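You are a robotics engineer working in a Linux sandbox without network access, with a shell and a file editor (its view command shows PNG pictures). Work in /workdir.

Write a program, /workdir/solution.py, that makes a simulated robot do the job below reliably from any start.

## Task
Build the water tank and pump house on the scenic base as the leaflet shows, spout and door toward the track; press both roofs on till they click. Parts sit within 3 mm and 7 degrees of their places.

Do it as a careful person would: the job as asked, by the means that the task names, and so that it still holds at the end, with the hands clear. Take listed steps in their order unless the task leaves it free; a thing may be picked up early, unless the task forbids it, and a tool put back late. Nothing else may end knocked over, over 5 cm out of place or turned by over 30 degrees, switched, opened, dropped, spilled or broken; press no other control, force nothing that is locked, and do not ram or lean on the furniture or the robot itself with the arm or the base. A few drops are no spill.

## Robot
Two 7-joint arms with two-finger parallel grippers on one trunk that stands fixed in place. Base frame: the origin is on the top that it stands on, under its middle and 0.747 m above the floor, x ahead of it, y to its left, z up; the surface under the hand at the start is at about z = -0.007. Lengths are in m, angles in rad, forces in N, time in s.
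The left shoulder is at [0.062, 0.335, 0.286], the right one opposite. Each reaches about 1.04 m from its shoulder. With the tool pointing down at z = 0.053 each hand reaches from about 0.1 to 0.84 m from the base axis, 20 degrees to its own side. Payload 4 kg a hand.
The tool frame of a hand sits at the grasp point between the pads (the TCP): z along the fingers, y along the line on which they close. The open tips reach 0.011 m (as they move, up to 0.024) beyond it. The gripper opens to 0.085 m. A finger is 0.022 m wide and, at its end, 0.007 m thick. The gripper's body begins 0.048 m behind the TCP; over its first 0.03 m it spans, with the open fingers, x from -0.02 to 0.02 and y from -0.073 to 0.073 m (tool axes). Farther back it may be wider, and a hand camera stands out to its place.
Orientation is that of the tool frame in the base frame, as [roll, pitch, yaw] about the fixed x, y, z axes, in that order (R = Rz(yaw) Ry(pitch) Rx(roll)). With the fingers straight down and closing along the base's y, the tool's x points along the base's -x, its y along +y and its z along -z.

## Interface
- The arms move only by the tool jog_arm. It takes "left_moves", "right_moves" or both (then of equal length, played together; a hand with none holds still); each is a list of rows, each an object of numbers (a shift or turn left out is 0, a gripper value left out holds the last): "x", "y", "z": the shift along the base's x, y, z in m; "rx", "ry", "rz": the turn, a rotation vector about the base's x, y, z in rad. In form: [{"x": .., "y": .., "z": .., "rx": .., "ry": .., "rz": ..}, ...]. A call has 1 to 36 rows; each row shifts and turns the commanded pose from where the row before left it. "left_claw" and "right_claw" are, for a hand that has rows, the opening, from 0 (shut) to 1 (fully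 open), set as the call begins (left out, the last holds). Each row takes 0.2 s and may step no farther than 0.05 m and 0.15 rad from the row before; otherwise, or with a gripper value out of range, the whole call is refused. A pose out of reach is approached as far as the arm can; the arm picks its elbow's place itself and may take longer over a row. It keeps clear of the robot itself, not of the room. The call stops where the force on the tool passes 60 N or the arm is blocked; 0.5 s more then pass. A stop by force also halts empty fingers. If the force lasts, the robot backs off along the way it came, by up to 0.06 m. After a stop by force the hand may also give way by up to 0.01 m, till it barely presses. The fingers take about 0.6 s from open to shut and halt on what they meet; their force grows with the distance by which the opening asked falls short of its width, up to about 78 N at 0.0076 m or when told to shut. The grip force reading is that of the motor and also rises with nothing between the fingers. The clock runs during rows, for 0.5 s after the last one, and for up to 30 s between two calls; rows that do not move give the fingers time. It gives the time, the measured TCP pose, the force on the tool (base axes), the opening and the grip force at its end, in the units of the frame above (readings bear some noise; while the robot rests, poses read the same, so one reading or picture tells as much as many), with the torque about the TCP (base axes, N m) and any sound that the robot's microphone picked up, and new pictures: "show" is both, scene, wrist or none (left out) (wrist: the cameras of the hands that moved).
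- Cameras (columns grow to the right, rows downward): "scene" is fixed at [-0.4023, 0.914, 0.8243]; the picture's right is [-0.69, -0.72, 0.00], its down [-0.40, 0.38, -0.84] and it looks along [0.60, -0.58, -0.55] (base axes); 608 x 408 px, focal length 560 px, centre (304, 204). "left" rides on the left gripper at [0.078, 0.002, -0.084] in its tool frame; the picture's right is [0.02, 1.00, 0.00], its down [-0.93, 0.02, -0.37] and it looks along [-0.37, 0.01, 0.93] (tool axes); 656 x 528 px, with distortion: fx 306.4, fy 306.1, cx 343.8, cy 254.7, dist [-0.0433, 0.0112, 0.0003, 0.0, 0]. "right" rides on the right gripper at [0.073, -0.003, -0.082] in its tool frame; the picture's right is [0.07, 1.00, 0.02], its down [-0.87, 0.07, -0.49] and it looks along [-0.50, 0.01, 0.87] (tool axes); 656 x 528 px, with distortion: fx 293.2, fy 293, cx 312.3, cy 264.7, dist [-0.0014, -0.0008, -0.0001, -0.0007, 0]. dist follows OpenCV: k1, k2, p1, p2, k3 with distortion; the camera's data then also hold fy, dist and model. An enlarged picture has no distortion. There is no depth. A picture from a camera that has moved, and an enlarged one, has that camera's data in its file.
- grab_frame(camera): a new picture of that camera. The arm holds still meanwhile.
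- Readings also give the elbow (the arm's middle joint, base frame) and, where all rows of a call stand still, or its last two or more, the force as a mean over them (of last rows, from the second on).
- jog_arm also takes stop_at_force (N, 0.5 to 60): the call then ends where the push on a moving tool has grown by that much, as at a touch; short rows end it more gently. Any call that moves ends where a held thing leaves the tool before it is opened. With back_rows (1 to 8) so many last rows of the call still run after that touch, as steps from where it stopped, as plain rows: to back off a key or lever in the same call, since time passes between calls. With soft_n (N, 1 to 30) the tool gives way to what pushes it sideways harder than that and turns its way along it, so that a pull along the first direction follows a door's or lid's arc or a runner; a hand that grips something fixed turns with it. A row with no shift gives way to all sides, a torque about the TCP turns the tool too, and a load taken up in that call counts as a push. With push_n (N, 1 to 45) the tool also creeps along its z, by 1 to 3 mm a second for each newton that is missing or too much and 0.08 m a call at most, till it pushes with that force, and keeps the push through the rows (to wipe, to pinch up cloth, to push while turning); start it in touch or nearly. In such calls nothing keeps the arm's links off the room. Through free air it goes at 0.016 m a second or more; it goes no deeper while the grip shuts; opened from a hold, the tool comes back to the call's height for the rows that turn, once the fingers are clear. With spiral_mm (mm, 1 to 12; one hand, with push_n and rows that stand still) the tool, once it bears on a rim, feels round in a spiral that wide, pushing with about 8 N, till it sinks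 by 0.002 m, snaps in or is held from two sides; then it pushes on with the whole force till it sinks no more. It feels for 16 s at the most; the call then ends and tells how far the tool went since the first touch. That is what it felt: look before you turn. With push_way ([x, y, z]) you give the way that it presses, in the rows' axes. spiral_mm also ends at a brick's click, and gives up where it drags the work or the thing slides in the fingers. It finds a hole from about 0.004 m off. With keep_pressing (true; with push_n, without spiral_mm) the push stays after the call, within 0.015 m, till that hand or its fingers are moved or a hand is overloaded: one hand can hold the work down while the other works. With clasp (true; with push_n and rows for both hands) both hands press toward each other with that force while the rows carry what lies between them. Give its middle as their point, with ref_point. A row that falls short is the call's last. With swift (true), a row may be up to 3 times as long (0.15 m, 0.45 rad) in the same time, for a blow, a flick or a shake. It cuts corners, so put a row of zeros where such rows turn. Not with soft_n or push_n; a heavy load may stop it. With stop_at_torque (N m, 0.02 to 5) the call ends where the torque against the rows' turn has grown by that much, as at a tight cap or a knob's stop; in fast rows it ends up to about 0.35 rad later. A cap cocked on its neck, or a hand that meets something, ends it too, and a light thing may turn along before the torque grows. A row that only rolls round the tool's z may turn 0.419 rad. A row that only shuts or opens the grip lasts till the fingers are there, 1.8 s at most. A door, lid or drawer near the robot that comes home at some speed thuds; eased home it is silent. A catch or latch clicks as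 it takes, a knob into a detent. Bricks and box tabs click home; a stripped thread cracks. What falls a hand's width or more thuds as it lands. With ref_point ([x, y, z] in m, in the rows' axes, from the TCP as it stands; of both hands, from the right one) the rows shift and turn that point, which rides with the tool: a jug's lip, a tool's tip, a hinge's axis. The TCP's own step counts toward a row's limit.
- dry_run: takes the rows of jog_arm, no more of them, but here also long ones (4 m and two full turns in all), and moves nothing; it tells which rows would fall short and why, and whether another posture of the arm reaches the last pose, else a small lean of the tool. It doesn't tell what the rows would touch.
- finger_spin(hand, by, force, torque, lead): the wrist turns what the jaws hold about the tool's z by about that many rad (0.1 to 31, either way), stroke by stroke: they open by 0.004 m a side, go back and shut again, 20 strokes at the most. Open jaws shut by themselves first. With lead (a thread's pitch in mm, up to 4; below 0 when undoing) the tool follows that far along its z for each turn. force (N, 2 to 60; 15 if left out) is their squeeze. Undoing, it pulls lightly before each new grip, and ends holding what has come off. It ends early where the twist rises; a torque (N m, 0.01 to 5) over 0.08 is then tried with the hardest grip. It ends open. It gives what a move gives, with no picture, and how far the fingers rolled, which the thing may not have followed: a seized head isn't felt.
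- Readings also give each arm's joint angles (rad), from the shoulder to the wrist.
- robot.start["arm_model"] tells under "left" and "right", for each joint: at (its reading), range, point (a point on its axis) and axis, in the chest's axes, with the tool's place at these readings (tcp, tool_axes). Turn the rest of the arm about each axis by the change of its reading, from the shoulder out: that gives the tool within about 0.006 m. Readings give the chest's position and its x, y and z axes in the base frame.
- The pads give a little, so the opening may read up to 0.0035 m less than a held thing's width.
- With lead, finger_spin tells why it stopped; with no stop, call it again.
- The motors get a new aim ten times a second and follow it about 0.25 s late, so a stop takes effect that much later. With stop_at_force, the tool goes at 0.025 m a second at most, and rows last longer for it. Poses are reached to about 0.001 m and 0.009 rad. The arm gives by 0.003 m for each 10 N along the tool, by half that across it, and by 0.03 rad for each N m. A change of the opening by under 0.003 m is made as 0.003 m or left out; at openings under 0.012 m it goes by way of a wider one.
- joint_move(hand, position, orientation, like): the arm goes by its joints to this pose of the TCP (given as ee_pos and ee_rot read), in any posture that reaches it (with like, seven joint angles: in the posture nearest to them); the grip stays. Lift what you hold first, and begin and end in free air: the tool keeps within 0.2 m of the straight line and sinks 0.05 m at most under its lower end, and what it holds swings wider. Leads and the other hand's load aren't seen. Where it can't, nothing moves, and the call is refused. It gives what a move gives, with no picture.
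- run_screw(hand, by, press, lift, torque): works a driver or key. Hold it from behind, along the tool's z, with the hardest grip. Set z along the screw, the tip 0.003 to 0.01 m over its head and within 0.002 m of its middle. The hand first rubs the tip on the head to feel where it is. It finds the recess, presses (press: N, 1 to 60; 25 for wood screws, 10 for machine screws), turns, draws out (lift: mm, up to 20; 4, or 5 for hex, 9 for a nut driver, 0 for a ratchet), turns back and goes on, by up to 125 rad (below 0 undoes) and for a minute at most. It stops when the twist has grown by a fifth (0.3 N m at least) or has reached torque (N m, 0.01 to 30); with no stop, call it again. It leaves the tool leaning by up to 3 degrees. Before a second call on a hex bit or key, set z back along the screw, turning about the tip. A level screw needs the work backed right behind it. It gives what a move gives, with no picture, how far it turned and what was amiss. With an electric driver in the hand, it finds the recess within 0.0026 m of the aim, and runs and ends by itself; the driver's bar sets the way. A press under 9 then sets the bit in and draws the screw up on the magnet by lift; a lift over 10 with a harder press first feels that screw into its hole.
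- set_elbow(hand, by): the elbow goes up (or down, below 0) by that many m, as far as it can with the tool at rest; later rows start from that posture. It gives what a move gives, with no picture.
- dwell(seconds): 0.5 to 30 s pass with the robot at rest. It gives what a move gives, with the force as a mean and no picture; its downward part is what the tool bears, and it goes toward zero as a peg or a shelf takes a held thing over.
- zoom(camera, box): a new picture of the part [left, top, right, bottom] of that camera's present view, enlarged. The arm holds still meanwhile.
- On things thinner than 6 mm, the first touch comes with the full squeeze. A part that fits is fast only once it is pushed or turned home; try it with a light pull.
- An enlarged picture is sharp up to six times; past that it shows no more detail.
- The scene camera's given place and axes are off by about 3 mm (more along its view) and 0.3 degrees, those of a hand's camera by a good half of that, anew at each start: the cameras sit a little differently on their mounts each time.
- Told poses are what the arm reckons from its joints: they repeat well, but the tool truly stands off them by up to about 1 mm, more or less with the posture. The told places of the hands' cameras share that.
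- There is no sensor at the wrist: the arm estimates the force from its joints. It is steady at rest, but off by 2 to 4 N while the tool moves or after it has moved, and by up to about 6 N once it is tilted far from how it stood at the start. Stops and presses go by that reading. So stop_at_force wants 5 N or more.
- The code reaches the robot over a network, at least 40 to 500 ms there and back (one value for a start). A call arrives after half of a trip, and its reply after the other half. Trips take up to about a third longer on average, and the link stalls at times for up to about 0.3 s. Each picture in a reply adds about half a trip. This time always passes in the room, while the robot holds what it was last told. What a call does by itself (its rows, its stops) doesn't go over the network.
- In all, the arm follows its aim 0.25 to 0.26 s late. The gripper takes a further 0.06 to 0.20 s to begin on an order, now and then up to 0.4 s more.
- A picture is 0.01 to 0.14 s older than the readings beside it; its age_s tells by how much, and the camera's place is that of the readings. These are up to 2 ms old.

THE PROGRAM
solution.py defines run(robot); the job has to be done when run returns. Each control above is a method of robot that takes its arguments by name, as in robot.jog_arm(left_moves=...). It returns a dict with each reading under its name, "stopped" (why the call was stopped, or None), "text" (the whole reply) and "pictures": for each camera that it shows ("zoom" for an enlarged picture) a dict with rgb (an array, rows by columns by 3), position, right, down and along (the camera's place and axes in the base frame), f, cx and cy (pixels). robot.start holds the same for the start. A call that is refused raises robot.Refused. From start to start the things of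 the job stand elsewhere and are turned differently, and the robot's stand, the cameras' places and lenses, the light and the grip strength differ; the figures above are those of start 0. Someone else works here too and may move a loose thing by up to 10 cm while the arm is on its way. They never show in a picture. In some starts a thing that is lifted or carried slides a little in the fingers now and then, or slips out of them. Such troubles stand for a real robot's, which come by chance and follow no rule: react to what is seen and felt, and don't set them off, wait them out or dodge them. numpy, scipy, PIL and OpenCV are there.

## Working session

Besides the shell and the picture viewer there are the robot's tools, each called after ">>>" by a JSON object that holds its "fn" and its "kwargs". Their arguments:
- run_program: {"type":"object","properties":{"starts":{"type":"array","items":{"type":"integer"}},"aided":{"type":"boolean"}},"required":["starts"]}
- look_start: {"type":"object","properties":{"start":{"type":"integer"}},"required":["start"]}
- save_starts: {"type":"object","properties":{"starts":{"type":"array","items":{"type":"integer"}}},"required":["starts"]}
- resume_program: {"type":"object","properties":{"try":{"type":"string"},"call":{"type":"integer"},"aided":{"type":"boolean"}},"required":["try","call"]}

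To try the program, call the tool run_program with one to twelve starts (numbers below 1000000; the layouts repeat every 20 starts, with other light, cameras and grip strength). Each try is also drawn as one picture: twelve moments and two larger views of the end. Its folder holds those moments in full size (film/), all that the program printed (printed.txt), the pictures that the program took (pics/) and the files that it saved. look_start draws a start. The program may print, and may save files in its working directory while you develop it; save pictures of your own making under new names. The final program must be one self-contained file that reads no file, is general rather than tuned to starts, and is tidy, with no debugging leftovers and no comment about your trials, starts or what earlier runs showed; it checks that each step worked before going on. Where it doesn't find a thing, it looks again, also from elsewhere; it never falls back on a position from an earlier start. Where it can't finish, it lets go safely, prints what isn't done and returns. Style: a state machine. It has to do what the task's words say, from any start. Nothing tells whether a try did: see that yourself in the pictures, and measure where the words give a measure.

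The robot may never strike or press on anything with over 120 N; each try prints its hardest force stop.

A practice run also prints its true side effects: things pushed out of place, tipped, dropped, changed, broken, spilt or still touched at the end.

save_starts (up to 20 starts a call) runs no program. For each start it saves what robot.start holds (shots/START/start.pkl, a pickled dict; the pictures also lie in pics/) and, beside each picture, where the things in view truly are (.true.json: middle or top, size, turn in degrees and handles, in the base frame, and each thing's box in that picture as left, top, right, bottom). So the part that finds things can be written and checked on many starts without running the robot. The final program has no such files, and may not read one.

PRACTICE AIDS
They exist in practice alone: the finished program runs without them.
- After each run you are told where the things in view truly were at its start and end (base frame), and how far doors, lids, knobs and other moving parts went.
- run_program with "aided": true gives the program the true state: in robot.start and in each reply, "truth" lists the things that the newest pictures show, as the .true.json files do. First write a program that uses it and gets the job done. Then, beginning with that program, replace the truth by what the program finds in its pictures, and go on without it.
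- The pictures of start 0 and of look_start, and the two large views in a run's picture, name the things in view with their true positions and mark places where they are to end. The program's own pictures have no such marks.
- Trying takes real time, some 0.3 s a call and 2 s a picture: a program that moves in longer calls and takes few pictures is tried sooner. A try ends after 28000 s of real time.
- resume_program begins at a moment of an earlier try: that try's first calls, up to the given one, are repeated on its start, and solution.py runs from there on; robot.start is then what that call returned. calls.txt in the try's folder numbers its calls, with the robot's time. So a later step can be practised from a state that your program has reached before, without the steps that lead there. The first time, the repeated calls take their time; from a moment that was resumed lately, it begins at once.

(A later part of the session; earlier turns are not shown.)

```bash
cd /workdir && cat dev/src/b_kit.py dev/src/c_vision.py
```

```text
from src.a_geometry import *  # DEV


# ---------------------------------------------------------------------------------------------
# The kit, in mm at its nominal size.  Each part's z runs up from its foot, its x along the track.
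# ---------------------------------------------------------------------------------------------

TOWER, HOUSE = np.array([-62.0, 14.0]), np.array([72.0, 20.0])
CORNERS = grid((-1, 1), (-1, 1))

# How each paint looks: the mean and spread of log(red / green), log(blue / green) and log(brightness).
PAINTS = {
    "black": ((0.05, -0.20, 3.2), (0.15, 0.18, 0.5)),
    "brick": ((0.48, -0.25, 4.0), (0.14, 0.14, 0.6)),
    "ballast": ((0.04, -0.14, 4.4), (0.08, 0.13, 0.6)),
    "concrete": ((0.02, -0.14, 4.8), (0.07, 0.13, 0.7)),
    "deck": ((0.15, -0.25, 4.6), (0.08, 0.14, 0.5)),
    "door": ((-0.50, -0.58, 3.5), (0.22, 0.22, 0.7)),
    "grass": ((-0.07, -0.80, 4.4), (0.12, 0.28, 0.6)),
    "green": ((-0.29, -0.28, 4.0), (0.09, 0.13, 0.5)),
    "paper": ((0.00, -0.10, 5.0), (0.08, 0.12, 0.5)),
    "peg": ((0.35, -0.45, 3.8), (0.13, 0.18, 0.7)),
    "plug": ((0.06, -0.18, 4.6), (0.08, 0.13, 0.7)),
    "post": ((0.35, -0.42, 3.2), (0.18, 0.22, 0.6)),
    "red": ((0.80, -0.30, 3.6), (0.24, 0.22, 0.8)),
    "slate": ((-0.02, -0.02, 4.1), (0.06, 0.09, 0.5)),
    "timber": ((0.20, -0.30, 3.4), (0.11, 0.16, 0.7)),
    "white": ((0.05, -0.22, 4.9), (0.10, 0.16, 0.6)),
    "wood": ((0.19, -0.36, 4.7), (0.10, 0.16, 0.6)),
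    "yellow": ((0.25, -0.80, 4.3), (0.13, 0.24, 0.8)),
    "zinc": ((0.10, -0.30, 4.2), (0.18, 0.30, 0.8)),
}


def base_solids():
    solids = [box(280, 160, (-20, -0.3)), box(280, (-33, 80), (-0.3, 0), "grass"),
              box(280, (-77, -33), (-0.3, 0.1), "ballast"), box(280, (-80, -77), (-0.3, 0), "grass"),
              block(45.2, 33.2, (0, 6), "concrete", head=1.2, at=HOUSE),
              *socket(57.8, 45.8, 2.5, (0, 6), 1.2, "concrete", HOUSE)]
    for along, x, y in ((0, 23.8, 23.8), (-22, 14.8, 57.8), (22, 14.8, 57.8), (38.3, 17.8, 18.8)):
        solids += socket(x, y, 2.5, (0, 7), 1.2, "concrete", TOWER + (along, 0))
    posts = ((4.1, 4.1, 36, 1.2, (24.4, 18.4)), (3.2, 3.2, 30, 1.2, (21, 15)),
             (8.6, 1.8, 36, 0.7, (23.9, 21.3)), (1.8, 8.6, 36, 0.7, (27.3, 17.9)))
    return solids + [block(x, y, (0, height), "post", head=cut, at=HOUSE + corner * at)
                     for x, y, height, cut, at in posts for corner in CORNERS]


def tank_board_solids():
    holders = ((-86, 14.8, 57.8), (-38, 14.8, 57.8), (79, 17.8, 18.8))
    return [box(236, 176, (0, 6), "wood")] + [
        wall for along, x, y in holders for wall in socket(x, y, 2.5, (6, 15), 1.2, "peg", (along, -46))]


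def house_board_solids():
    racks = (((-48, -11), (19.5, 4)), ((-48, -62), (19.5, 4)), ((32, -36), (4, 13.5)), ((80, -36), (4, 13.5)))
    return [box(200, 176, (0, 6), "wood")] + [block(4, 4, (6, 22), "peg", head=1, at=middle + corner * apart)
                                              for middle, apart in racks for corner in CORNERS]


def leaflet_solids():
    sheet = [(x, y + back, z) for x in (-210, 210) for y, z in ((-67.5, 0), (67.5, 265)) for back in (0, 3)]
    return [Solid(sheet, "paper")]


def casing_solids():
    return [block(18.1, 18.1, (0, 51.4), "red", foot=0.8)]


def frame_solids():
    posts = [block(4.7, 4.4, (8, 47), "timber", at=(0, y)) for y in (-23.6, 0, 23.6)]
    return [block(9, 52, (0, 9), "timber", foot=0.8), block(5, 52, (46, 52), "timber", head=0.8), *posts]


def platform_solids():
    return [box(55, 58, (5, 8.4), "timber"), box(54.9, 57.9, (8, 8.45), "deck"),
            *socket(55, 58, 2.4, (5, 0), 1.2, "timber"), *socket(37.5, 37.5, 2.2, (8.4, 12.4), 1.2, "timber")]


def spout_solids():
    return [box(10, (-29.1, -24), (5.2, 11.2), "black"),
            rod((0, -28.8, 8.1), (0, -41.3, 37.2), (2.7, 1.8), "zinc", 12)]


def tank_solids():
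    angles = np.linspace(0, 2 * np.pi, 33)
    rim = [Solid([(r * np.cos(a), r * np.sin(a), z) for r in (23.2, 26.2) for z in (38, 48) for a in pair], "red")
           for pair in itertools.pairwise(angles)]
    return [block(32.4, 32.4, (0, 4.6), "timber", foot=0.8), lathe([(26.2, 4.6), (26.2, 38)], "red"), *rim,
            lathe([(23.1, 37), (23.1, 38.2)]), *spout_solids()]


def round_roof_solids():
    return [lathe([(21.2, 0), (22.7, 1.5), (22.7, 6)], "plug"),
            lathe([(28.5, 6), (28.5, 8.6), (6.4, 18.1)], "green"), lathe([(6.4, 18), (6.4, 26.6)], sides=16),
            lathe([(7, 26.6), (0.3, 30.1)], "green", 16)]


def ladder_solids():
    rails = [block(2.6, 1.4, (8, 100), "white", at=(0, y)) for y in (-5.8, 5.8)]
    return [block(12, 13, (0, 9), "concrete", foot=0.8), box(1.6, 11, (8, 98.6), "white"), *rails]


def wall_solids(length, windows=(), door=False):
    solids = [block(length, 3, (0, 35.6), "yellow", foot=0.5)]
    for x in windows:
        solids.append(block(11, 4.1, (14.9, 29.9), "white", at=(x, 0)))
        solids += [block(4, 4.35, z, "black", at=(x + side, 0))
                   for side in (-2.4, 2.4) for z in ((16, 22), (22.8, 28.8))]
    if door:
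        solids += [box(19, 4.1, (6.6, 31.5), "post"), box(16.6, 4.35, (6.6, 30.3), "door")]
    return solids


def gabled_roof_solids():
    section = [(side * y, z) for y, z in ((22.6, 4.8), (22.6, 6.4), (0, 18.8)) for side in (-1, 1)]
    slopes = [Solid([(x, y, z - down) for x in (-29, 29) for y, z in ((0, 20.5), (eave, 7.4))
                     for down in (0, 1.7)], "slate") for eave in (-24.5, 24.5)]
    return [block(44, 32, (0, 4.8), "plug", foot=1.2), *slopes,
            Solid([(x, y, z) for x in (-28.1, 28.1) for y, z in section], "yellow"),
            box(13, 13, (12, 20.7), "concrete"), *socket(16.9, 16.9, 2.05, (12, 25.7), 1.2, "concrete")]


def chimney_solids():
    return [block(12, 12, (0, 20.8), "brick", foot=0.8), box(13.1, 13.1, (20.8, 22.8), "concrete"),
            box(6.8, 6.8, (22, 22.95), "black")]


@dataclass
class Pinch:
    """A place where the pads can take a part: between two faces `width` apart along `axis`."""
    axis: np.ndarray
    width: float
    point: tuple
    cost: float = 0.0


@dataclass(eq=False)
class Kind:
    """A sort of thing.  It looks the same after a turn about its z by a full circle over `turns`.

    After one of `mark_turns` it looks the same but for a small `mark`.
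    """
    name: str
    solids: list
    turns: int = 1
    pinches: list = ()
    step: float = 1.2 * MM
    mark: "Kind" = None
    mark_turns: list = ()

    def shape(self):
        return Shape(self.solids, self.step, 1.25 * self.step)

    @property
    def symmetries(self):
        return [spin(Z, 2 * np.pi * k / self.turns) for k in range(self.turns)]


def pinches_along(axis, width, heights, cost=0.0):
    return [Pinch(axis, width, (0, 0, z), cost + 0.3 * k) for k, z in enumerate(heights)]


def wall_kind(name, length, **trim):
    pinches = (pinches_along(Y, 4.2, (31, 18, 9)) + pinches_along(X, length, (30, 18, 6), 2)
               + pinches_along(Z, 35.6, (17.8,), 2))
    return Kind(name, wall_solids(length, **trim), 2, pinches)


BASE = Kind("scenic base", base_solids(), step=2 * MM)
BOARDS = (Kind("tank parts board", tank_board_solids(), step=2 * MM),
          Kind("house parts board", house_board_solids(), step=2 * MM))
LEAFLET = Kind("leaflet", leaflet_solids(), step=8 * MM)
CASING = Kind("pipe casing", casing_solids(), 4, pinches_along(X, 18, (43, 26, 9)),
              mark=Kind("top rib", [box(18.3, 18.3, (47.1, 47.4), "red")]),
              mark_turns=[pose_of(), pose_of(51.4 * MM * Z, np.pi * X)])
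FRAME = Kind("timber frame", frame_solids(), 2,
             pinches_along(Y, 52, (45, 26, 5)) + pinches_along(X, 5, (51,), 0.6)
             + [Pinch(X, 5, (0, 21, 48), 1), Pinch(X, 9, (0, 0, 4), 1), Pinch(Z, 52, (0, 0, 26), 1)])
PLATFORM = Kind("tank platform", platform_solids(), 2,
                pinches_along(X, 55, (8.5, 4)) + pinches_along(Y, 58, (8.5, 4)))
TANK = Kind("water tank", tank_solids(), 1,
            [pinch for angle in np.radians((0, 20, -20, 40, -40, 60, -60))
             for pinch in pinches_along(carry(spin(Z, angle), X), 52, (36, 24, 14), 0.2 * abs(angle))],
            mark=Kind("spout", spout_solids()), mark_turns=[spin(Z, angle) for angle in span(-np.pi, np.pi, 0.01)])
ROUND_ROOF = Kind("round roof", round_roof_solids(), 16,
                  pinches_along(X, 13.8, (26.5,)) + pinches_along(X, 57, (7.3,), 2))
LADDER = Kind("ladder", ladder_solids(), 2,
              pinches_along(Y, 13, (92, 50, 20)) + pinches_along(X, 2.6, (92, 50), 0.5))
DOOR_WALL = wall_kind("door wall", 44, door=True)
BACK_WALL = wall_kind("two-window wall", 44, windows=(-11, 11))
END_WALL = wall_kind("end wall", 32, windows=(0,))
GABLED_ROOF = Kind("gabled roof", gabled_roof_solids(), 2,
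                   [Pinch(Y, 16.9, (0, 0, 24.5)), Pinch(X, 16.9, (0, 0, 25.5), 0.5),
                    Pinch(X, 58, (0, 0, 13), 2), Pinch(Y, 49, (0, 0, 6.5), 3)])
CHIMNEY = Kind("chimney", chimney_solids(), 4, pinches_along(X, 13, (18, 11, 5)), 0.8 * MM)
from src.b_kit import *  # DEV


# ---------------------------------------------------------------------------------------------
# Pictures, and fitting a body to the edges in them
# ---------------------------------------------------------------------------------------------

@dataclass(eq=False)
class View:
    """An undistorted picture, its camera's pose, and the bodies known to stand in front of it."""
    rgb: np.ndarray
    pose: np.ndarray
    focal: float
    centre: np.ndarray
    screens: list = field(default_factory=list)

    @property
    def eye(self):
        return self.pose[:3, 3]

    def tones(self):
        """The picture in the terms of PAINTS."""
        logs = np.log(cv2.GaussianBlur(self.rgb.astype(np.float32), (0, 0), 0.6) + 6)
        return cv2.transform(logs, np.array([[1, -1, 0], [0, -1, 1], [1 / 3, 1 / 3, 1 / 3]]))

    def commonness(self):
        """For each pixel, the share of the picture that has about its colour."""
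        cells = (cv2.GaussianBlur(self.tones, (0, 0), 1) - [-1, -1.6, 1.5]) / [0.03, 0.04, 0.15]
        cells = tuple(np.clip(cells, 0, 63).astype(int).transpose(2, 0, 1))
        counts = np.bincount(np.ravel_multi_index(cells, (64,) * 3).ravel(), minlength=64 ** 3)
        shares = ndimage.uniform_filter(counts.reshape((64,) * 3) / counts.sum(), 3) * 27
        return shares[cells].astype(np.float32)

    def uncovered(self):
        mask = np.ones(self.rgb.shape[:2], np.float32)
        for body in self.screens:
            for solid in body.shape.solids:
                pixels = self.project(body.outward(solid.corners))
                cv2.fillConvexPoly(mask, cv2.convexHull(np.clip(pixels, -30000, 30000).astype(np.int32)), 0)
        return mask

    def project(self, points):
        local = (points - self.eye) @ self.pose[:3, :3]
        return self.centre + self.focal * local[..., :2] / np.maximum(local[..., 2:], 1e-3)

    def rays(self, pixels):
        flat = (pixels - self.centre) / self.focal
        return np.concatenate([flat, np.ones_like(flat[..., :1])], -1) @ self.pose[:3, :3].T

    def on_level(self, pixels, height):
        rays = self.rays(pixels)
        return self.eye + rays * (height - self.eye[2]) / np.minimum(rays[..., 2:], -0.02)

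    def contains(self, pixels, border=3):
        size = np.array(self.rgb.shape[1::-1])
        return ((pixels >= border) & (pixels < size - border)).all(-1)

    def pixel_size(self, point):
        return max((point - self.eye) @ self.pose[:3, 2], 0.02) / self.focal

    def sees(self, points, others=()):
        pixels = self.project(points)
        seen = self.contains(pixels)
        seen[seen] = self.uncovered[tuple(pixels[seen].round().astype(int).T[::-1])] > 0
        for body in others:
            seen[seen] = ~body.hides(self.eye, points[seen])
        return seen


def outline(body, eye):
    """The edge samples that may show from the eye, and which of them have a face turned away."""
    shape = body.shape
    sight = body.inward(eye) - shape.edge_point
    left, right = (sight * shape.edge_left).sum(1) > 0, (sight * shape.edge_right).sum(1) > 0
    index = np.flatnonzero((left != right) | (shape.edge_sharp & left))
    return index, (left != right)[index]


def sample(image, pixels):
    flat = pixels.reshape(len(pixels), -1, 2).astype(np.float32)
    values = cv2.remap(image, flat, None, cv2.INTER_LINEAR, borderMode=cv2.BORDER_REPLICATE)
    return values.reshape(pixels.shape[:-1] + image.shape[2:])


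class Trace:
    """The picture's edges that lie across a body's edges, within `reach` to either side."""
    STEPS = 9

    def __init__(self, body, view, others, reach):
        index, rim = outline(body, view.eye)
        seen = view.sees(body.outward(body.shape.edge_point[index]), (body, *others))
        self.view, self.rim = view, rim[seen]
        self.points = body.shape.edge_point[index[seen]]
        if len(self.points):
            self._search(body, body.shape.edge_way[index[seen]], reach)

    def _search(self, body, ways, reach):
        view, world = self.view, body.outward(self.points)
        self.pixels = view.project(world)
        self.pixel_size = view.pixel_size(world.mean(0))
        along = view.project(body.outward(self.points + ways * MM)) - self.pixels
        self.share = np.minimum(norm(along) * self.pixel_size / MM, 1) * np.where(self.rim, 1, 0.5)
        along = unit(along)
        self.across = along[:, ::-1] * [1, -1]
        step = max(reach / self.pixel_size / self.STEPS, 0.5)
        self.reach = step * self.STEPS
        image = cv2.GaussianBlur(view.rgb.astype(np.float32), (0, 0), max(0.8 * step, 0.7))
        offsets = np.arange(-self.STEPS - 2, self.STEPS + 3) * step
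        taps = np.arange(-2, 3) * max(step, 0.3 * MM / self.pixel_size)
        strip = sample(image, self.pixels[:, None, None] + offsets[:, None, None] * self.across[:, None, None]
                       + taps[:, None] * along[:, None, None])
        profile = strip.mean(2)
        change = norm(profile[:, 2:] - profile[:, :-2])
        skew = norm(strip[:, 1:-1, -1] - strip[:, 1:-1, 0]) * step / taps[-1]
        before, here, after = change[:, :-2], change[:, 1:-1], change[:, 2:]
        contrast = (here - 1.5 * skew[:, 1:-1]) / (norm(profile[:, 2:-2]) + 40) / min(step, 1.5)
        peak = (here > before) & (here >= after) & (contrast > 0)
        self.strength = peak * contrast ** 2 / (contrast ** 2 + 0.035 ** 2)
        bend = np.minimum(before - 2 * here + after, -1e-6)
        self.found = offsets[2:-2] + step * np.clip((before - after) / (2 * bend), -0.5, 0.5)

    def match(self, body, slack):
        """For each sample: its place, how many pixels off its best edge lies, and the trust in that."""
        world = body.outward(self.points)
        moved = ((self.view.project(world) - self.pixels) * self.across).sum(1)
        miss = self.found - moved[:, None]
        trust = self.strength * np.exp(-0.5 * (miss / (slack * self.reach)) ** 2)
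        best = np.arange(len(world)), trust.argmax(1)
        return world, miss[best], trust[best]

    def pull(self, world):
        """Pixels across each edge for a metre's shift along each axis."""
        view = self.view
        local = (world - view.eye) @ view.pose[:3, :3]
        inward = -(self.across * local[:, :2]).sum(1) / local[:, 2]
        return np.c_[self.across, inward] @ view.pose[:3, :3].T * (view.focal / local[:, 2:])

    def weights(self, trust):
        blur = max(1.0, 0.15 * self.reach, 0.12 * MM / self.pixel_size)
        return trust * self.share / (3 * blur ** 2)


@dataclass
class Leeway:
    """How far a body may shift along and turn about some axes, and grow, from where it is expected."""
    shift: tuple
    turn: tuple = 0.0
    growth: float = 0.0
    axes: np.ndarray = field(default_factory=lambda: np.eye(3))

    @property
    def sizes(self):
        return np.maximum(np.r_[np.ones(3) * self.shift * MM, np.ones(3) * self.turn, self.growth], 1e-6)

    def apply(self, shape, placings, offsets):
        """Moves placings (poses that include the scale) about the shape's middle."""
        turns = Rotation.from_rotvec(offsets[:, 3:6] @ self.axes.T).as_matrix()
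        moved = placings.copy()
        moved[:, :3, :3] = turns @ placings[:, :3, :3] * (1 + offsets[:, 6, None, None])
        moved[:, :3, 3] += (placings - moved)[:, :3, :3] @ shape.middle + offsets[:, :3] @ self.axes.T
        return moved

    def moved(self, body, offset):
        return Body.placed(body.shape, self.apply(body.shape, body.placing[None], offset[None])[0])


def fit(expected, offset, leeway, views, others, reach):
    """Moves a body onto its edges, beginning at an offset.  Also gives the share of them that was found."""
    stiffness, body = 1 / leeway.sizes ** 2, leeway.moved(expected, offset)
    for level in np.geomspace(reach, 0.5 * MM, 2 + int(2 * np.log(reach / (0.5 * MM)))):
        traces = [trace for view in views if len((trace := Trace(body, view, others, level)).points)]
        for slack in (0.7, 0.5, 0.35, 0.25, 0.25):
            normal, right = np.diag(stiffness), -stiffness * offset
            for trace in traces:
                world, miss, trust = trace.match(body, slack)
                pull, lever = trace.pull(world), world - body.middle
                slope = np.c_[pull @ leeway.axes, np.cross(lever, pull) @ leeway.axes, (lever * pull).sum(1)]
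                weighed = slope.T * trace.weights(trust)
                normal, right = normal + weighed @ slope, right + weighed @ miss
            offset = offset + np.linalg.solve(normal, right)
            body = leeway.moved(expected, offset)
    samples = sum(trace.share.sum() for trace in traces)
    return body, sum(trace.share @ trace.match(body, 0.4)[2] for trace in traces) / max(samples, 10)
```

```bash
cd /workdir && cat dev/src/d_search.py dev/src/e_arm.py
```

```text
from src.c_vision import *  # DEV


# ---------------------------------------------------------------------------------------------
# Finding a body: many trial poses are judged by outline and paint, and the best are improved
# ---------------------------------------------------------------------------------------------

RANDOM = np.random.default_rng(0)
SIDES = unit(np.array([cell for cell in grid(*[range(-4, 5)] * 3) if 3.6 < norm(cell) < 4.6]))
PROBES = 96


def draw(weights, count):
    """Indices in a random order, each about as often as its weight says."""
    marks = (np.arange(count) + 0.5) / count * np.sum(weights)
    return RANDOM.permutation(np.searchsorted(np.cumsum(weights), marks))


@functools.cache
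def paints_of(shape):
    return sorted({solid.paint for solid in shape.solids} - {None})


@functools.cache
def probes(shape, side):
    """Points that show from one of SIDES: on edges, and on paint (weight > 0) or just beside it (< 0)."""
    eye = shape.middle + SIDES[side] * max(0.2, 3 * shape.radius)
    index, rim = outline(Body(shape, np.eye(4)), eye)
    length = shape.edge_length[index] * norm(np.cross(shape.edge_way[index], SIDES[side]))
    edges = index[draw(length * np.where(rim, 1, 0.4), 5 * PROBES)]
    edges = edges[~shape.hides(eye, shape.edge_point[edges])]
    facing = np.maximum((shape.skin_normal * unit(eye - shape.skin_point)).sum(1) - 0.1, 1e-9)
    skin = draw(facing * shape.skin_paint.astype(bool), 10 * PROBES)
    skin = skin[np.argsort(hidden := shape.hides(eye, shape.skin_point[skin]))[:max(1, (~hidden).sum())]]
    paint = np.searchsorted(paints_of(shape), shape.skin_paint[skin].astype(str))
    on = draw(np.bincount(paint)[paint] ** -0.5, PROBES * 2 // 3)
    across = unit(np.cross(shape.edge_way[edges], SIDES[side])) * max(1.2 * MM, shape.radius / 22)
    beside = RANDOM.permutation(np.r_[shape.edge_point[edges] + across, shape.edge_point[edges] - across])
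    beside = np.resize(beside[~shape.hides(eye, 2 * beside - eye)], (PROBES // 3, 3))
    nearest = (unit(beside - eye) @ unit(shape.skin_point[skin] - eye).T).argmax(1)
    order = np.argsort(np.r_[np.arange(len(on)), 2 * np.arange(len(beside)) + 1.5])
    edges = np.resize(edges, PROBES)
    points = np.stack([shape.edge_point[edges], shape.edge_point[edges] + MM * shape.edge_way[edges],
                       np.r_[shape.skin_point[skin[on]], beside][order]])
    return (points.astype(np.float32), np.r_[paint[on], paint[nearest]][order],
            np.r_[np.full(len(on), 1.5), np.full(len(beside), -1.5)][order])


class Evidence:
    """A picture's edge directions and its likeness to a shape's paints, in cells of the size `grain`."""

    def __init__(self, shape, view, place, grain):
        self.shape, self.view = shape, view
        pixel = view.pixel_size(place)
        full = np.array(view.rgb.shape[1::-1])
        self.size = np.maximum(np.round(full * min(1, pixel / grain)), 8).astype(int)
        zoom = self.size / full
        lens = np.r_[np.c_[np.diag(view.focal * zoom), (view.centre + 0.5) * zoom + 1], [Z]]
        self.camera = lens @ inverse(view.pose)[:3]
        tones, commonness, uncovered = (cv2.resize(image, self.size, interpolation=cv2.INTER_AREA)
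                                        for image in (view.tones, view.commonness, view.uncovered))
        smooth = cv2.GaussianBlur(tones * np.float32([2, 2, 1]), (0, 0), 0.7)
        right, down = (cv2.Sobel(smooth, -1, *order, scale=1 / 8) for order in ((1, 0), (0, 1)))
        power = (right ** 2 + down ** 2).sum(2) + 0.04 ** 2
        layers = [uncovered, (right ** 2 - down ** 2).sum(2) / power, 2 * (right * down).sum(2) / power]
        rare = 1 / (1 + (commonness * np.float32(full.prod() * pixel ** 2 / (0.6 * shape.area))) ** 2)
        for paint in paints_of(shape):
            mean, spread = np.float32(PAINTS[paint])
            layers.append(rare / (1 + ((((tones - mean) / spread) ** 2).sum(2) / 4) ** 2))
        self.layers = np.pad(np.array(layers), ((0, 0), (1, 1), (1, 1))).reshape(len(layers), -1)

    def judge(self, placings, count):
        """For each placing, the summed agreement of its probes with the picture, and how many it shows."""
        total, shown = np.zeros((2, len(placings)))
        middles = placings[:, :3] @ np.r_[self.shape.middle, 1]
        border = self.shape.radius / self.view.pixel_size(middles.mean(0))
        near = np.flatnonzero(self.view.contains(self.view.project(middles), -0.7 * border))
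        if not len(near):
            return total, shown
        toward = np.einsum("ni,nij->nj", self.view.eye - middles[near], placings[near, :3, :3])
        sides, which = np.unique((toward @ SIDES.T).argmax(1), return_inverse=True)
        points, paints, weights = map(np.array, zip(*[probes(self.shape, side) for side in sides]))
        cameras = (self.camera @ placings[near]).astype(np.float32)
        points = points[:, :, :count].reshape(len(sides), -1, 3).transpose(0, 2, 1)[which]
        x, y, depth = (cameras[..., :3] @ points + cameras[..., 3:]).reshape(-1, 3, 3, count).transpose(1, 2, 0, 3)
        x, y = np.array([x, y]) / np.maximum(depth, 0.01)
        edge, skin = (np.clip(y[::2], 0, self.size[1] + 1).astype(np.int32) * (self.size[0] + 2)
                      + np.clip(x[::2], 0, self.size[0] + 1).astype(np.int32))
        dx, dy = x[1] - x[0], y[1] - y[0]
        uncovered, even, odd = self.layers[:3]
        along = (even[edge] * (dy * dy - dx * dx) - odd[edge] * 2 * dx * dy) / (dx * dx + dy * dy + 1e-9)
        alike = self.layers[3 + paints[which, :count], skin] * weights[which, :count]
        total[near] = (np.maximum(along, 0) * uncovered[edge] + alike * uncovered[skin]).sum(1)
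        shown[near] = (uncovered[edge] + uncovered[skin]).sum(1)
        return total, shown


def judge(evidence, placings, count=PROBES):
    total, shown = np.sum([each.judge(placings, count) for each in evidence], 0)
    return total / np.maximum(shown + 0.1 * count, 0.8 * count)


@dataclass
class Sighting:
    body: Body
    quality: float


def search(kind, guesses, leeway, views, others=(), coarse=None, wanted=1):
    """The best sightings, well apart, that can be reached from guessed placings within a leeway."""
    shape, sizes = kind.shape, leeway.sizes
    levers = np.r_[1, 1, 1, [0.6 * shape.radius] * 4]
    place = (guesses[:, :3] @ np.r_[shape.middle, 1]).mean(0)
    fine = max(shape.radius / 100, 0.3 * MM)
    coarse = coarse or np.clip((sizes * levers).max() / 2, fine, shape.radius / 20)
    offsets = np.zeros((len(guesses), 7))
    if len(guesses) < 100:
        guesses = np.repeat(guesses, 1500 // len(guesses), 0)
        offsets = RANDOM.normal(size=(len(guesses), 7)) * RANDOM.uniform(0, 1.3, (len(guesses), 1)) * sizes

    def merit(starts, steps, count):
        placings = leeway.apply(shape, starts, steps)
        return judge(evidence, placings, count) - 0.004 * ((steps / sizes) ** 2).sum(1)

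    for grain, climbers, count in zip(np.geomspace(coarse, fine, 4), (160, 50, 20, 10), (32, 48, 96, 96)):
        evidence = [Evidence(shape, view, place, grain) for view in views]
        if len(guesses) > 4000:
            kept = np.argsort(-merit(guesses, offsets, 12))[:4000]
            guesses, offsets = guesses[kept], offsets[kept]
        merits = merit(guesses, offsets, count)
        kept = distinct(kind, leeway.apply(shape, guesses, offsets), merits, 2 * grain, others)[:climbers * wanted]
        guesses, offsets, merits = guesses[kept], offsets[kept], merits[kept]
        tries = 800 // climbers
        for stride in (2, 1.4, 1, 0.7) * bool(len(kept)):
            steps = RANDOM.normal(size=(len(kept), tries, 7)) * RANDOM.integers(2, size=(len(kept), tries, 7))
            steps = offsets[:, None] + steps * np.minimum(stride * grain / levers, sizes / 2)
            tried = merit(np.repeat(guesses, tries, 0), steps.reshape(-1, 7), count).reshape(-1, tries)
            better = np.flatnonzero(tried.max(1) > merits)
            offsets[better], merits[better] = steps[better, tried[better].argmax(1)], tried[better].max(1)
    sightings = []
    for k in distinct(kind, leeway.apply(shape, guesses, offsets), merits, 2 * coarse, others)[:3 * wanted]:
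        body, support = fit(Body.placed(shape, guesses[k]), offsets[k], leeway, views, others, 4 * fine)
        upright = 0.02 * body.pose[2, 2]
        sightings.append(Sighting(body, (support + judge(evidence, body.placing[None])[0]) / 2 + upright))
    return sorted(sightings, key=lambda sighting: -sighting.quality)


def distinct(kind, placings, merits, apart, others):
    """Indices of the placings by falling merit, without near twins and without those inside other bodies."""
    order = np.argsort(-merits)[:1500]
    shape, placings = kind.shape, placings[order]
    middles = placings[:, :3] @ np.r_[shape.middle, 1]
    heading = kind.turns * np.arctan2(placings[:, 1, 0], placings[:, 0, 0])
    turn = np.c_[placings[:, :3, 2], np.c_[np.cos(heading), np.sin(heading)] * (kind.turns < 8) / kind.turns]
    first = np.sort(np.unique(np.round(np.c_[middles, turn * shape.radius / 2] / apart), True, axis=0)[1])
    core = np.c_[shape.skin_point[::len(shape.skin_point) // 12][:12], np.ones(12)]
    for other in others:
        near = first[norm(middles[first] - other.middle) < other.radius]
        if len(near) and other.radius < 0.1:
            points = (placings[near, :3] @ core.T).transpose(0, 2, 1).reshape(-1, 3)
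            first = np.setdiff1d(first, near[(other.gap(points) < 1.5 * MM).reshape(-1, 12).mean(1) > 0.45])
    return order[first]


def resting_guesses(kind, scale, places, views, count=30000):
    """Placings that rest on some of the places, the more often the more of the kind's paint shows there."""
    shape = kind.shape
    hull = Solid(shape.corners / MM)
    sides = hull.triangles[:, 1:] - hull.triangles[:, :1]
    areas = norm(np.cross(sides[:, 0], sides[:, 1])) * bool(kind.pinches)
    rests = np.array([np.eye(3)] + [swing(normal, -Z)[:3, :3] for normal in hull.normals])
    rest = draw(np.r_[areas.sum() + 1e-9, areas], len(places))
    middles = places - np.outer((rests[:, 2] @ (shape.corners - shape.middle).T).min(1)[rest] * scale, Z)
    logs, seen = np.zeros((2, len(places)))
    for view in views:
        evidence = Evidence(shape, view, middles.mean(0), np.sqrt(shape.area) / 60)
        alike = (evidence.layers[3:].max(0) * norm(evidence.layers[1:3].T)).reshape(evidence.size[::-1] + 2)
        shown = view.sees(middles)
        x, y, depth = evidence.camera @ np.c_[middles, np.ones(len(places))][shown].T
        logs[shown] += np.log(cv2.GaussianBlur(alike, (0, 0), 8)[np.int32(y / depth), np.int32(x / depth)] + 1e-3)
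        seen += shown
    chosen = draw(np.exp(2 * logs / np.maximum(seen, 1)) * (seen > 0) + 1e-9, count)
    headings = Rotation.from_rotvec(np.outer(RANDOM.uniform(0, 2 * np.pi, count), Z)).as_matrix()
    placings = np.tile(np.eye(4), (count, 1, 1))
    placings[:, :3, :3] = headings @ rests[rest[chosen]] * scale
    placings[:, :3, 3] = middles[chosen] - placings[:, :3, :3] @ shape.middle
    return placings


def lookalikes(body):
    """Placings of a body turned about its middle by right angles, which are easily taken for each other."""
    turns = np.array([pose_of(turn=turn) for turn in Rotation.create_group("O").as_matrix()])
    about = pose_of(body.shape.middle)
    return body.placing @ about @ turns @ inverse(about)


def turned_to_mark(kind, body, views):
    """The body in that one of its otherwise equal poses in which its mark shows."""
    placings = body.placing @ np.array(kind.mark_turns)
    evidence = [Evidence(kind.mark.shape, view, body.middle, 0.3 * MM) for view in views]
    merits = judge(evidence, placings) + 0.15 * placings[:, 2, 2]
    return Body.placed(body.shape, placings[merits.argmax()])
from src.d_search import *  # DEV


# ---------------------------------------------------------------------------------------------
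# An arm with its hand and camera
# ---------------------------------------------------------------------------------------------

DOWN = pose_of(turn=np.diag([-1.0, 1.0, -1.0]))
SHOULDER = np.array([0.06, 0.33, 0.2858])
UPPER_ARM, FOREARM, HAND = 0.4208, 0.3144, 0.3095
FULL_OPENING = 85 * MM


def fingertip(opening):
    """How far the tips reach beyond the tool's point; the fingers swing on a parallel linkage."""
    return np.sqrt(0.05715 ** 2 - (opening / 2 - 0.0049) ** 2) - 0.0322


def pad_solid(opening_mm, side, layer, paint=None):
    """A layer of a finger's pad, which has rounded corners at its tip."""
    tip, arc = fingertip(opening_mm * MM) / MM, np.linspace(0, np.pi / 2, 5)
    border = [(11, tip - 37.5), *zip(6 + 5 * np.cos(arc), tip - 5 + 5 * np.sin(arc))]
    return Solid([(i * x, side * (opening_mm / 2 + y), z) for x, z in border for y in layer for i in (-1, 1)],
                 paint)


@functools.cache
def hand_shape(opening_mm, with_wrist):
    tip, face = fingertip(opening_mm * MM) / MM, opening_mm / 2
    solids = [box(40, 76, (-95, -48))]
    if with_wrist:
        solids += [lathe([(20, -48), (40, -85), (47, -150), (47, -360)], sides=12),
                   box((-58, 100), 42, (-125, -79)), box((0, 80), 92, (-178, -143))]
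    back = [(7.5, face + y, tip - z) for y, z in ((6, 4), (10, 5), (13.5, 13), (15, 38), (6, 38))]
    knuckle = [(13.5, face + y, tip - z) for y, z in ((1.5, 38), (16, 35), (30, 37), (30, 50), (1.5, 50))]
    links = [(19.5, face + 1.5, tip - 44), (19.5, face + 8, tip - 38), (19.5, 6, -60),
             (13.5, face + 30, tip - 40), (15, 62 + face / 4, -55), (19.5, 62, -95)]
    for side in (-1, 1):
        solids += [pad_solid(opening_mm, side, (0, 7))]
        solids += [Solid([(i * x, side * y, z) for x, y, z in corners for i in (-1, 1)])
                   for corners in (back, knuckle, links)]
    return Shape(solids, edge_step=8 * MM, skin_step=20 * MM)


def hand_at(pose, opening, with_wrist=True):
    return Body(hand_shape(round(opening / MM), with_wrist), pose)


class Blocked(Exception):
    """An arm did not get where it was sent."""


class Arm:
    def __init__(self, robot, name):
        self.robot, self.name = robot, name
        self.side = 1 if name == "left" else -1
        self.shoulder = SHOULDER * [1, self.side, 1]
        self.rest()
        self.lens = robot.grab_frame(camera=name)["pictures"][name]
        self.mount = inverse(self.pose) @ self.camera_pose(self.lens)
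        self.mount_error = np.zeros(3)

    @property
    def pose(self):
        turn = Rotation.from_euler("xyz", self.reply[self.name + "_ee_rot"]).as_matrix()
        return pose_of(self.reply[self.name + "_ee_pos"], turn)

    @property
    def opening(self):
        return self.reply[self.name + "_width"]

    @property
    def force(self):
        return np.array(self.reply[self.name + "_force"])

    @property
    def joints(self):
        return np.array(self.reply[self.name + "_joint angles"])

    @property
    def hand(self):
        return hand_at(self.pose, self.opening)

    def signed(self, joints):
        return np.multiply(joints, [-self.side, 1, self.side, 1, self.side, 1, self.side])

    def posture(self, pose):
        """Joint angles for a tool pose with the elbow up, or None if it is too near a joint's limit."""
        wrist = carry(pose, -HAND * Z) - self.shoulder
        if not 0.255 < norm(wrist) < 0.715 or wrist[0] < 0:
            return None
        elbow = np.arccos((wrist @ wrist - UPPER_ARM ** 2 - FOREARM ** 2) / (2 * UPPER_ARM * FOREARM))
        heading = np.arctan2(wrist[1], wrist[0])
        lean = (np.arctan2(norm(wrist[:2]), wrist[2])
                - np.arctan2(FOREARM * np.sin(elbow), UPPER_ARM + FOREARM * np.cos(elbow)))
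        rest = spin(Y, -lean - elbow) @ spin(Z, -heading) @ pose @ spin(Z, np.pi)
        roll, bend = np.arctan2(rest[1, 2], rest[0, 2]), np.arccos(np.clip(rest[2, 2], -1, 1))
        if abs(roll) > 2.0:
            roll, bend = roll - np.sign(roll) * np.pi, -bend
        rest = spin(Y, -bend) @ spin(Z, -roll) @ rest
        twist = np.arctan2(rest[1, 0], rest[0, 0])
        if abs(bend) > 1.95 or abs(twist) > 2.85:
            return None
        return self.signed([heading, lean, 0, elbow, roll, bend, twist])

    def pose_at(self, joints):
        pose = pose_of(self.shoulder)
        lengths = (0, UPPER_ARM, 0, FOREARM, 0, HAND, 0)
        for angle, axis, length in zip(self.signed(joints), itertools.cycle((Z, Y)), lengths):
            pose = pose @ spin(axis, angle) @ pose_of(length * Z)
        return pose @ spin(Z, np.pi)

    def swing_to(self, pose):
        joints = self.posture(pose)
        if joints is None:
            raise Blocked("the pose is out of reach")
        angles = Rotation.from_matrix(pose[:3, :3]).as_euler("xyz")
        try:
            self.reply = self.robot.joint_move(hand=self.name, position=pose[:3, 3].tolist(),
                                               orientation=angles.tolist(), like=joints.tolist())
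        except self.robot.Refused as refusal:
            raise Blocked(str(refusal)) from refusal
        if norm(self.pose[:3, 3] - pose[:3, 3]) > 10 * MM:
            raise Blocked(self.reply["stopped"] or "the arm fell short")

    def jog(self, steps, **options):
        rows = [dict(zip(("x", "y", "z", "rx", "ry", "rz"), map(float, step))) for step in steps]
        self.reply = self.robot.jog_arm(**{self.name + "_moves": rows}, **options)
        return not self.reply["stopped"]

    def line_to(self, pose, pace=25 * MM, **options):
        """Goes straight to a pose, by `pace` a row.  Tells whether nothing stopped the arm."""
        way = np.r_[pose[:3, 3] - self.pose[:3, 3], turn_between(self.pose, pose)]
        count = int(np.clip(np.ceil(max(norm(way[:3]) / pace, norm(way[3:]) / 0.12)), 1, 36))
        return self.jog([way / count] * count, **options)

    def open_to(self, opening):
        self.jog([np.zeros(6)], **{self.name + "_claw": float(np.clip(opening / FULL_OPENING, 0, 1))})

    def rest(self):
        self.reply = self.robot.dwell(seconds=0.5)

    @staticmethod
    def camera_pose(picture):
        axes = np.column_stack([picture["right"], picture["down"], picture["along"]])
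        return pose_of(picture["position"], Rotation.from_matrix(axes).as_matrix())

    def viewpoint(self, target, bearing, elevation, distance, aside=0.25):
        """The tool pose from which the target shows `aside` rad off the camera's axis, clear of the fingers."""
        sight = self.mount[:3, :3] @ [0, -np.sin(aside), np.cos(aside)]
        tilt = np.arctan2(sight[2], -sight[0]) - elevation
        turn = spin(Z, bearing + np.pi) @ spin(Y, -tilt) @ DOWN
        return shifted(turn, target - carry(turn, self.mount[:3, 3] + distance * sight))

    def look(self, points, margin=10 * MM):
        """An enlarged picture of the points, or None if they are out of the camera's sight."""
        lens = self.lens
        whole = View(lens["rgb"], self.pose @ self.mount, lens["f"], np.array([lens["cx"], lens["cy"]]))
        size, pixels = np.array(whole.rgb.shape[1::-1]), whole.project(points)
        rim = margin / whole.pixel_size(points.mean(0))
        low, high = np.clip(pixels.min(0) - rim, 0, size), np.clip(pixels.max(0) + rim, 0, size)
        if (high - low).min() < 12:
            return None
        half = size * np.clip(((high - low) / size).max(), 1 / 6, 1) / 2
        middle = np.clip((low + high) / 2, half, size - half)
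        window = np.round(np.r_[middle - half, middle + half]).astype(int).tolist()
        picture = self.robot.zoom(camera=self.name, box=window)["pictures"]["zoom"]
        pose = shifted(self.camera_pose(picture), self.pose[:3, :3] @ self.mount_error)
        return View(picture["rgb"], pose, picture["f"], np.array([picture["cx"], picture["cy"]]) - 0.5,
                    [hand_at(self.pose, self.opening, with_wrist=False)])
```

```bash
cd /workdir && cat dev/common.py dev/t8.py dev/x1.py dev/dv.py dev/build.py dev/mock0.py
```

```text
from t2 import *
KINDS={'scenic base':BASE,'water tank parts board':BOARDS[0],'pump house parts board':BOARDS[1],'water stop leaflet':LEAFLET,'water tank':TANK,'round green roof':ROUND_ROOF,'grey gabled roof':GABLED_ROOF,'red pipe casing':CASING,'tank platform':PLATFORM,'timber frame':FRAME,'white model ladder':LADDER,
'door wall':DOOR_WALL,'two-window wall':BACK_WALL,'end wall':END_WALL,'brick chimney':CHIMNEY}
def sc(st): return S[st%20] if isinstance(S,list) else S[str(st%20)]
def tb(t,s):
    if 'leaf' in t['name']: s=1
    sh=KINDS[t['name']].shape;T=TT([0,0,0],t['yaw']);T[:3,3]=t['centre']-T[:3,:3]@(sh.corners.min(0)+sh.corners.max(0))/2*s;return Body(sh,T,s)
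def padcal(d):
    w=d['opening']/MM;v=W(d);k=Kind('pads',[pad_solid(w,j,l,p) for j in(-1,1) for l,p in(((.07,1.65),'black'),((1.65,6.68),'slate'))])
    r=search(k,d['tool'][None],Leeway(2.5),[v])[0]
    e=-(inverse(d['tool'])@r.body.pose)[:3,3];print('pads',e*1e3,round(r.quality,2));return e
EXTRA={34:[('pump house parts board',[0.259,-0.268,0.001],-110)],22:[('water tank parts board',[0.274,0.339,0.007],-79)],30:[('water tank parts board',[0.294,0.31,0.004],-90)],45:[('pump house parts board',[0.259,-0.269,0.002],-102)]}
def survey(st):
    D=load(st);e={n:padcal(D[n+'pads0']) for n in 'lr'};VS={}
    for k,d in D.items():
        if k=='truth' or 'pads' in k: continue
        v=W(d);v.pose=shifted(v.pose,d['tool'][:3,:3]@e[k[0]]);v.screens=[hand_at(d['tool'],.085,False)];VS[k]=v
    return VS,D['truth']+[dict(name=n,centre=c,yaw=y,tilt=0) for n,c,y in EXTRA[st]],sc(st)
def cmp(kind,b,T,s):
    c=[(norm(tb(t,s).middle-b.middle),i) for i,t in enumerate(T) if KINDS[t['name']] is kind]
    t=T[min(c)[1]];y=np.degrees(np.arctan2(b.pose[1,0],b.pose[0,0]))-t['yaw'];p=360/kind.turns
    return '%s yaw %5.1f tilt %3.0f/%d'%(((b.middle-tb(t,s).middle)*1e3).round(1),(y+p/2)%p-p/2,np.degrees(np.arccos(min(1,b.pose[2,2]))),t['tilt'])
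from common import *
for st in map(int,sys.argv[1:]):
    VS,T,s=survey(st);z0=[t for t in T if t['name']=='scenic base'][0]['foot_top_z'][0];found=[]
    for name,kind in KINDS.items():
      for t in [t for t in T if t['name']==name]:
        t0=time.time();n='l' if t['centre'][1]>0 else 'r';sg=1 if n=='l' else -1
        vs=[v for k,v in VS.items() if k.startswith(n+'side')]
        pl=RANDOM.uniform([.12,.3*sg-.22,z0],[.54,.3*sg+.22,z0],(60000,3))
        if kind is BASE:
            vs=[v for k,v in VS.items() if k.startswith('lbase')]
            r=search(kind,resting_guesses(kind,1,RANDOM.uniform([.2,-.15,-.006],[.48,.15,-.006],(20000,3)),vs,20000),Leeway((30,30,10),(0,0,.3),.08),vs)
        elif kind is LEAFLET:
            vs=[v for k,v in VS.items() if 'wide' in k]
            r=search(kind,resting_guesses(kind,1,RANDOM.uniform([.45,-.2,z0],[.75,.2,z0],(20000,3)),vs,20000),Leeway((30,30,1),(0,0,.3)),vs)
        elif kind in BOARDS: r=search(kind,resting_guesses(kind,s,pl[:20000],vs,20000),Leeway((30,30,1),(0,0,.3)),vs)
        else:
            for b in found[1:3]: pl[b.gap(pl+.002*Z)<0,2]+=.006*s
            r=search(kind,resting_guesses(kind,s,pl[found[0].gap(pl+.002*Z)>0],vs),Leeway((10,10,3),(.1,.1,.5)),vs,found)
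            r=search(kind,lookalikes(r[0].body),Leeway(1.5,.04),vs,found)
            if kind.mark: r=search(kind,turned_to_mark(kind,r[0].body,vs).placing[None],Leeway(.5,.02),vs,found)
        found.append(r[0].body)
        print(f'{kind.name:18}',np.round([a.quality for a in r],2),cmp(kind,r[0].body,T,s),'%.1fs'%(time.time()-t0),round(r[0].body.scale/s,4) if kind is BASE else '')
import pickle
np.set_printoptions(precision=2,suppress=True,linewidth=200)
def run(robot):
    D={'truth':robot.start['truth']}
    arms=[Arm(robot,'left'),Arm(robot,'right')]
    def keep(a,name,v):
        if v is None: print('none',name); return
        D[name]=dict(rgb=v.rgb,pose=v.pose,focal=v.focal,centre=v.centre,tool=a.pose,opening=a.opening,mount=a.mount)
    def go(a,p):
        try: a.swing_to(p); a.rest(); return True
        except Blocked as e: print('blocked',a.name,p[:3,3],e); return False
    def park(a): go(a,shifted(spin(Z,a.side*np.pi/2)@DOWN,[0.38,0.42*a.side,0.32]))
    def sq(c,h): return c+grid([-h,h],[-h,h],[0.01])
    park(arms[1])
    for a in arms:
        s=a.side;n=a.name[0]
        c=np.array([0.33,0.30*s,0])
        for k,(b,e) in enumerate(((-s*1.6,1.05),(-s*0.05,1.05))):
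            if go(a,a.viewpoint(c,b,e,0.42)):
                for j,o in enumerate(grid([-.095,.095],[-.1,.1],[0])): keep(a,f'{n}side{k}_{j}',a.look(sq(c+o,.11)))
        c=np.array([0.34,0,0])
        for k,(b,e,d) in enumerate(((s*1.7,1.05,.4),(-s*0.1,1.15,.38))):
            if go(a,a.viewpoint(c,b,e,d)):
                for j,o in enumerate(grid([0],[-.09,.09],[0])): keep(a,f'{n}base{k}_{j}',a.look(sq(c+o,.11)))
                keep(a,f'{n}wide{k}',a.look(sq(c,.4)))
        B=np.array([t for t in D['truth'] if t['name']=='scenic base'][0]['centre'])
        for k,yaw in enumerate((0.3,1.3,2.4,3.44)):
            if go(a,shifted(spin(Z,s*yaw)@DOWN,[B[0],B[1],0.17])):
                keep(a,f'{n}spin{k}',a.look(B*[1,1,0]+grid([-.03,.06],[-.1,.1],[0.02])))
        park(a)
        for k,w in enumerate((0.06,0.03,0.012)):
            a.open_to(w); a.rest()
            keep(a,f'{n}pads{k}',a.look(carry(a.pose,grid([-.011,.011],[-w/2-.007,w/2+.007],[-.015,.024])),.004))
        a.open_to(.085)
        p=shifted(spin(Z,s*1.2)@DOWN,[0.36,0.06*s,0.2]); go(a,p); p=shifted(p,[0,0,-.09])
        def err(p): return np.r_[a.pose[:3,3]-p[:3,3],turn_between(p,a.pose)]*1e3
        for d in ([0,0,0],[0,0,0],[0,0,0],[0,0,0],[.0006,0,0],[0,0,0],[0,-.001,0],[0,0,0],[0,0,-.005],[0,0,0],[0,0,-.02]):
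            p=shifted(p,d); a.line_to(p,pace=.025 if d[2]==0 else .002); e=err(p); a.rest(); print(n,d,e,err(p)[:3],a.force,a.joints[2])
        print(a.reply['text'][-300:] if s<0 else '')
        a.line_to(shifted(p,[0,0,.1])); park(a)
    pickle.dump(D,open('data.pkl','wb'))
import pickle,glob,sys,time
from src.c_vision import *
from ortho import sheet,TT,L
np.set_printoptions(precision=3,suppress=True,linewidth=200)
def V(z):
    if isinstance(z,str): z=L(z)
    R=Rotation.from_matrix(np.c_[z['right'],z['down'],z['along']]).as_matrix()
    return View(z['rgb'],pose_of(z['position'],R),z['f'],np.array([z['cx'],z['cy']])-.5)
def draw(v,bodies,gam=.7,others=(),col=(255,0,255)):
    im=(255*(v.rgb[...,::-1]/255.)**gam).astype('u1').copy()
    for b in bodies:
        i,rim=outline(b,v.eye); w=b.outward(b.shape.edge_point[i]); s=v.sees(w,(b,*others))
        for p in v.project(w[s]): cv2.circle(im,tuple(int(round(a*16)) for a in p),12,col,-1,cv2.LINE_AA,4)
    return im[::-1,::-1].copy()
def calib(fn,p,groups,scale,fixed=(),levels=(3,2,1.2,.8,.8,.5,.5),sig=1.0,fit_scale=False):
    """groups: list of [pose, views]; every group has a pose of its own"""
    p=dict(p);p0=dict(p);keys=[k for k in p if k not in fixed]
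    tot=np.zeros((len(groups),6))
    for lv in levels:
        sh=Shape(fn(p)); 
        def ends(q): return np.array([(e[0],e[1]) for s in fn(q) for e in s.edges])
        from scipy.spatial import cKDTree
        E0=ends(p); D=[]
        # displacement of solid corners per parameter
        C0=[s.corners for s in sh.solids]; own=np.concatenate([[i]*len(s.edges) for i,s in enumerate(sh.solids)])
        for k in keys:
            q=dict(p);q[k]+=.01; S=fn(q); d=np.zeros_like(E0)
            for i,s in enumerate(S):
                m=own==i; _,j=cKDTree(s.corners).query(E0[m]); d[m]=(s.corners[j]-E0[m])/.01
            D.append(d)
        D=np.array(D)
        tr=[]
        for g,(T,vs) in enumerate(groups):
            for v in vs:
                t=Trace(Body(sh,T,scale[g]),v,(),lv*MM)
                if not len(t.points): continue
                a=E0[:,0];w=E0[:,1]-a
                u=np.clip(((t.points[:,None]-a)*w).sum(-1)/(w*w).sum(-1),0,1)
                j=norm(a+u[...,None]*w-t.points[:,None]).argmin(1);u=u[np.arange(len(j)),j]
                t.D=D[:,j,0]*(1-u)[:,None]+D[:,j,1]*u[:,None]; tr.append((g,t))
        n=len(keys)
        for slack in(.7,.5,.35,.25,.25):
            st=np.r_[np.full(n,1/(sig if lv<2.5 else .05)**2),np.tile(1/np.array([.004]*3+[.004,.004,.02])**2,len(groups))]
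            A=np.diag(st);b=-st*np.r_[[p[k]-p0[k] for k in keys],tot.ravel()]
            for g,t in tr:
                B=Body(sh,groups[g][0],scale[g]);w,miss,trust=t.match(B,slack);pull=t.pull(w)
                J=np.zeros((len(w),len(st)));J[:,:n]=np.einsum('knd,nd->nk',t.D*scale[g],pull@B.pose[:3,:3])
                J[:,n+6*g:n+6*g+6]=np.c_[pull,np.cross(w-B.middle,pull)]
                W=J.T*t.weights(trust);A+=W@J;b+=W@miss
            x=np.linalg.solve(A,b)
            for k,d in zip(keys,x):p[k]+=d
            for g,t in tr:t.points=t.points+np.einsum('k,knd->nd',x[:n],t.D)
            for g in range(len(groups)):
                groups[g][0]=nudge(groups[g][0],Body(sh,groups[g][0],scale[g]).middle,x[n+6*g:n+6*g+6]);tot[g]+=x[n+6*g:n+6*g+6]
    sd=np.sqrt(np.diag(np.linalg.inv(A)))
    print(' '.join(f'{k}={p[k]:.2f}({s:.2f})' for k,s in zip(keys,sd)))
    return p,Shape(fn(p)),tot
"""build.py [final] [extra files]: concatenate src to ../solution.py. '# DEV' lines are always dropped, '# LOG' lines are dropped in final."""
import sys,glob,re
args=sys.argv[1:]; final='final' in args
files=[a for a in args if a.endswith('.py')] or sorted(glob.glob('src/[a-y]_*.py'))+([] if final else ['src/z_debug.py'])
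out=''
for f in files:
    t=''.join(l for l in open(f) if not l.rstrip().endswith('# DEV') and not(final and l.rstrip().endswith('# LOG')))
    out+=t.strip('\n')+'\n\n\n'
open('../solution.py','w').write(out.rstrip()+'\n'); compile(out,'s','exec'); print(out.count('\n'),'lines')
import sys,pickle,json,runpy,numpy as np
from scipy.spatial.transform import Rotation as Ro
class R:
    class Refused(Exception):pass
    def __init__(s):
        s.start=pickle.load(open('../shots/0/start.pkl','rb')); s.start['truth']=json.load(open('../shots/0/pics/000_scene.true.json'))['things']; s.s=dict(s.start)
    def dwell(s,seconds): return dict(s.s)
    def grab_frame(s,camera): return {'pictures':s.start['pictures']}
    def zoom(s,camera,box): print(box,end=' ');return {'pictures':{'zoom':s.start['pictures'][camera]}}
    def joint_move(s,hand,position,orientation,like): s.s[hand+'_ee_pos']=position;s.s[hand+'_ee_rot']=orientation;s.s[hand+'_joint angles']=like;print('\n',hand,np.round(position,2),np.round(like,2));return dict(s.s)
    def jog_arm(s,**k): return dict(s.s)
import os;m=runpy.run_path('../solution.py');r=R();m['run'](r);os.remove('data.pkl')
a=m['Arm'](R(),'left');print(a.pose_at(a.joints)-a.pose);a=m['Arm'](r,'right');print(a.pose_at(a.joints)-a.pose)
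```

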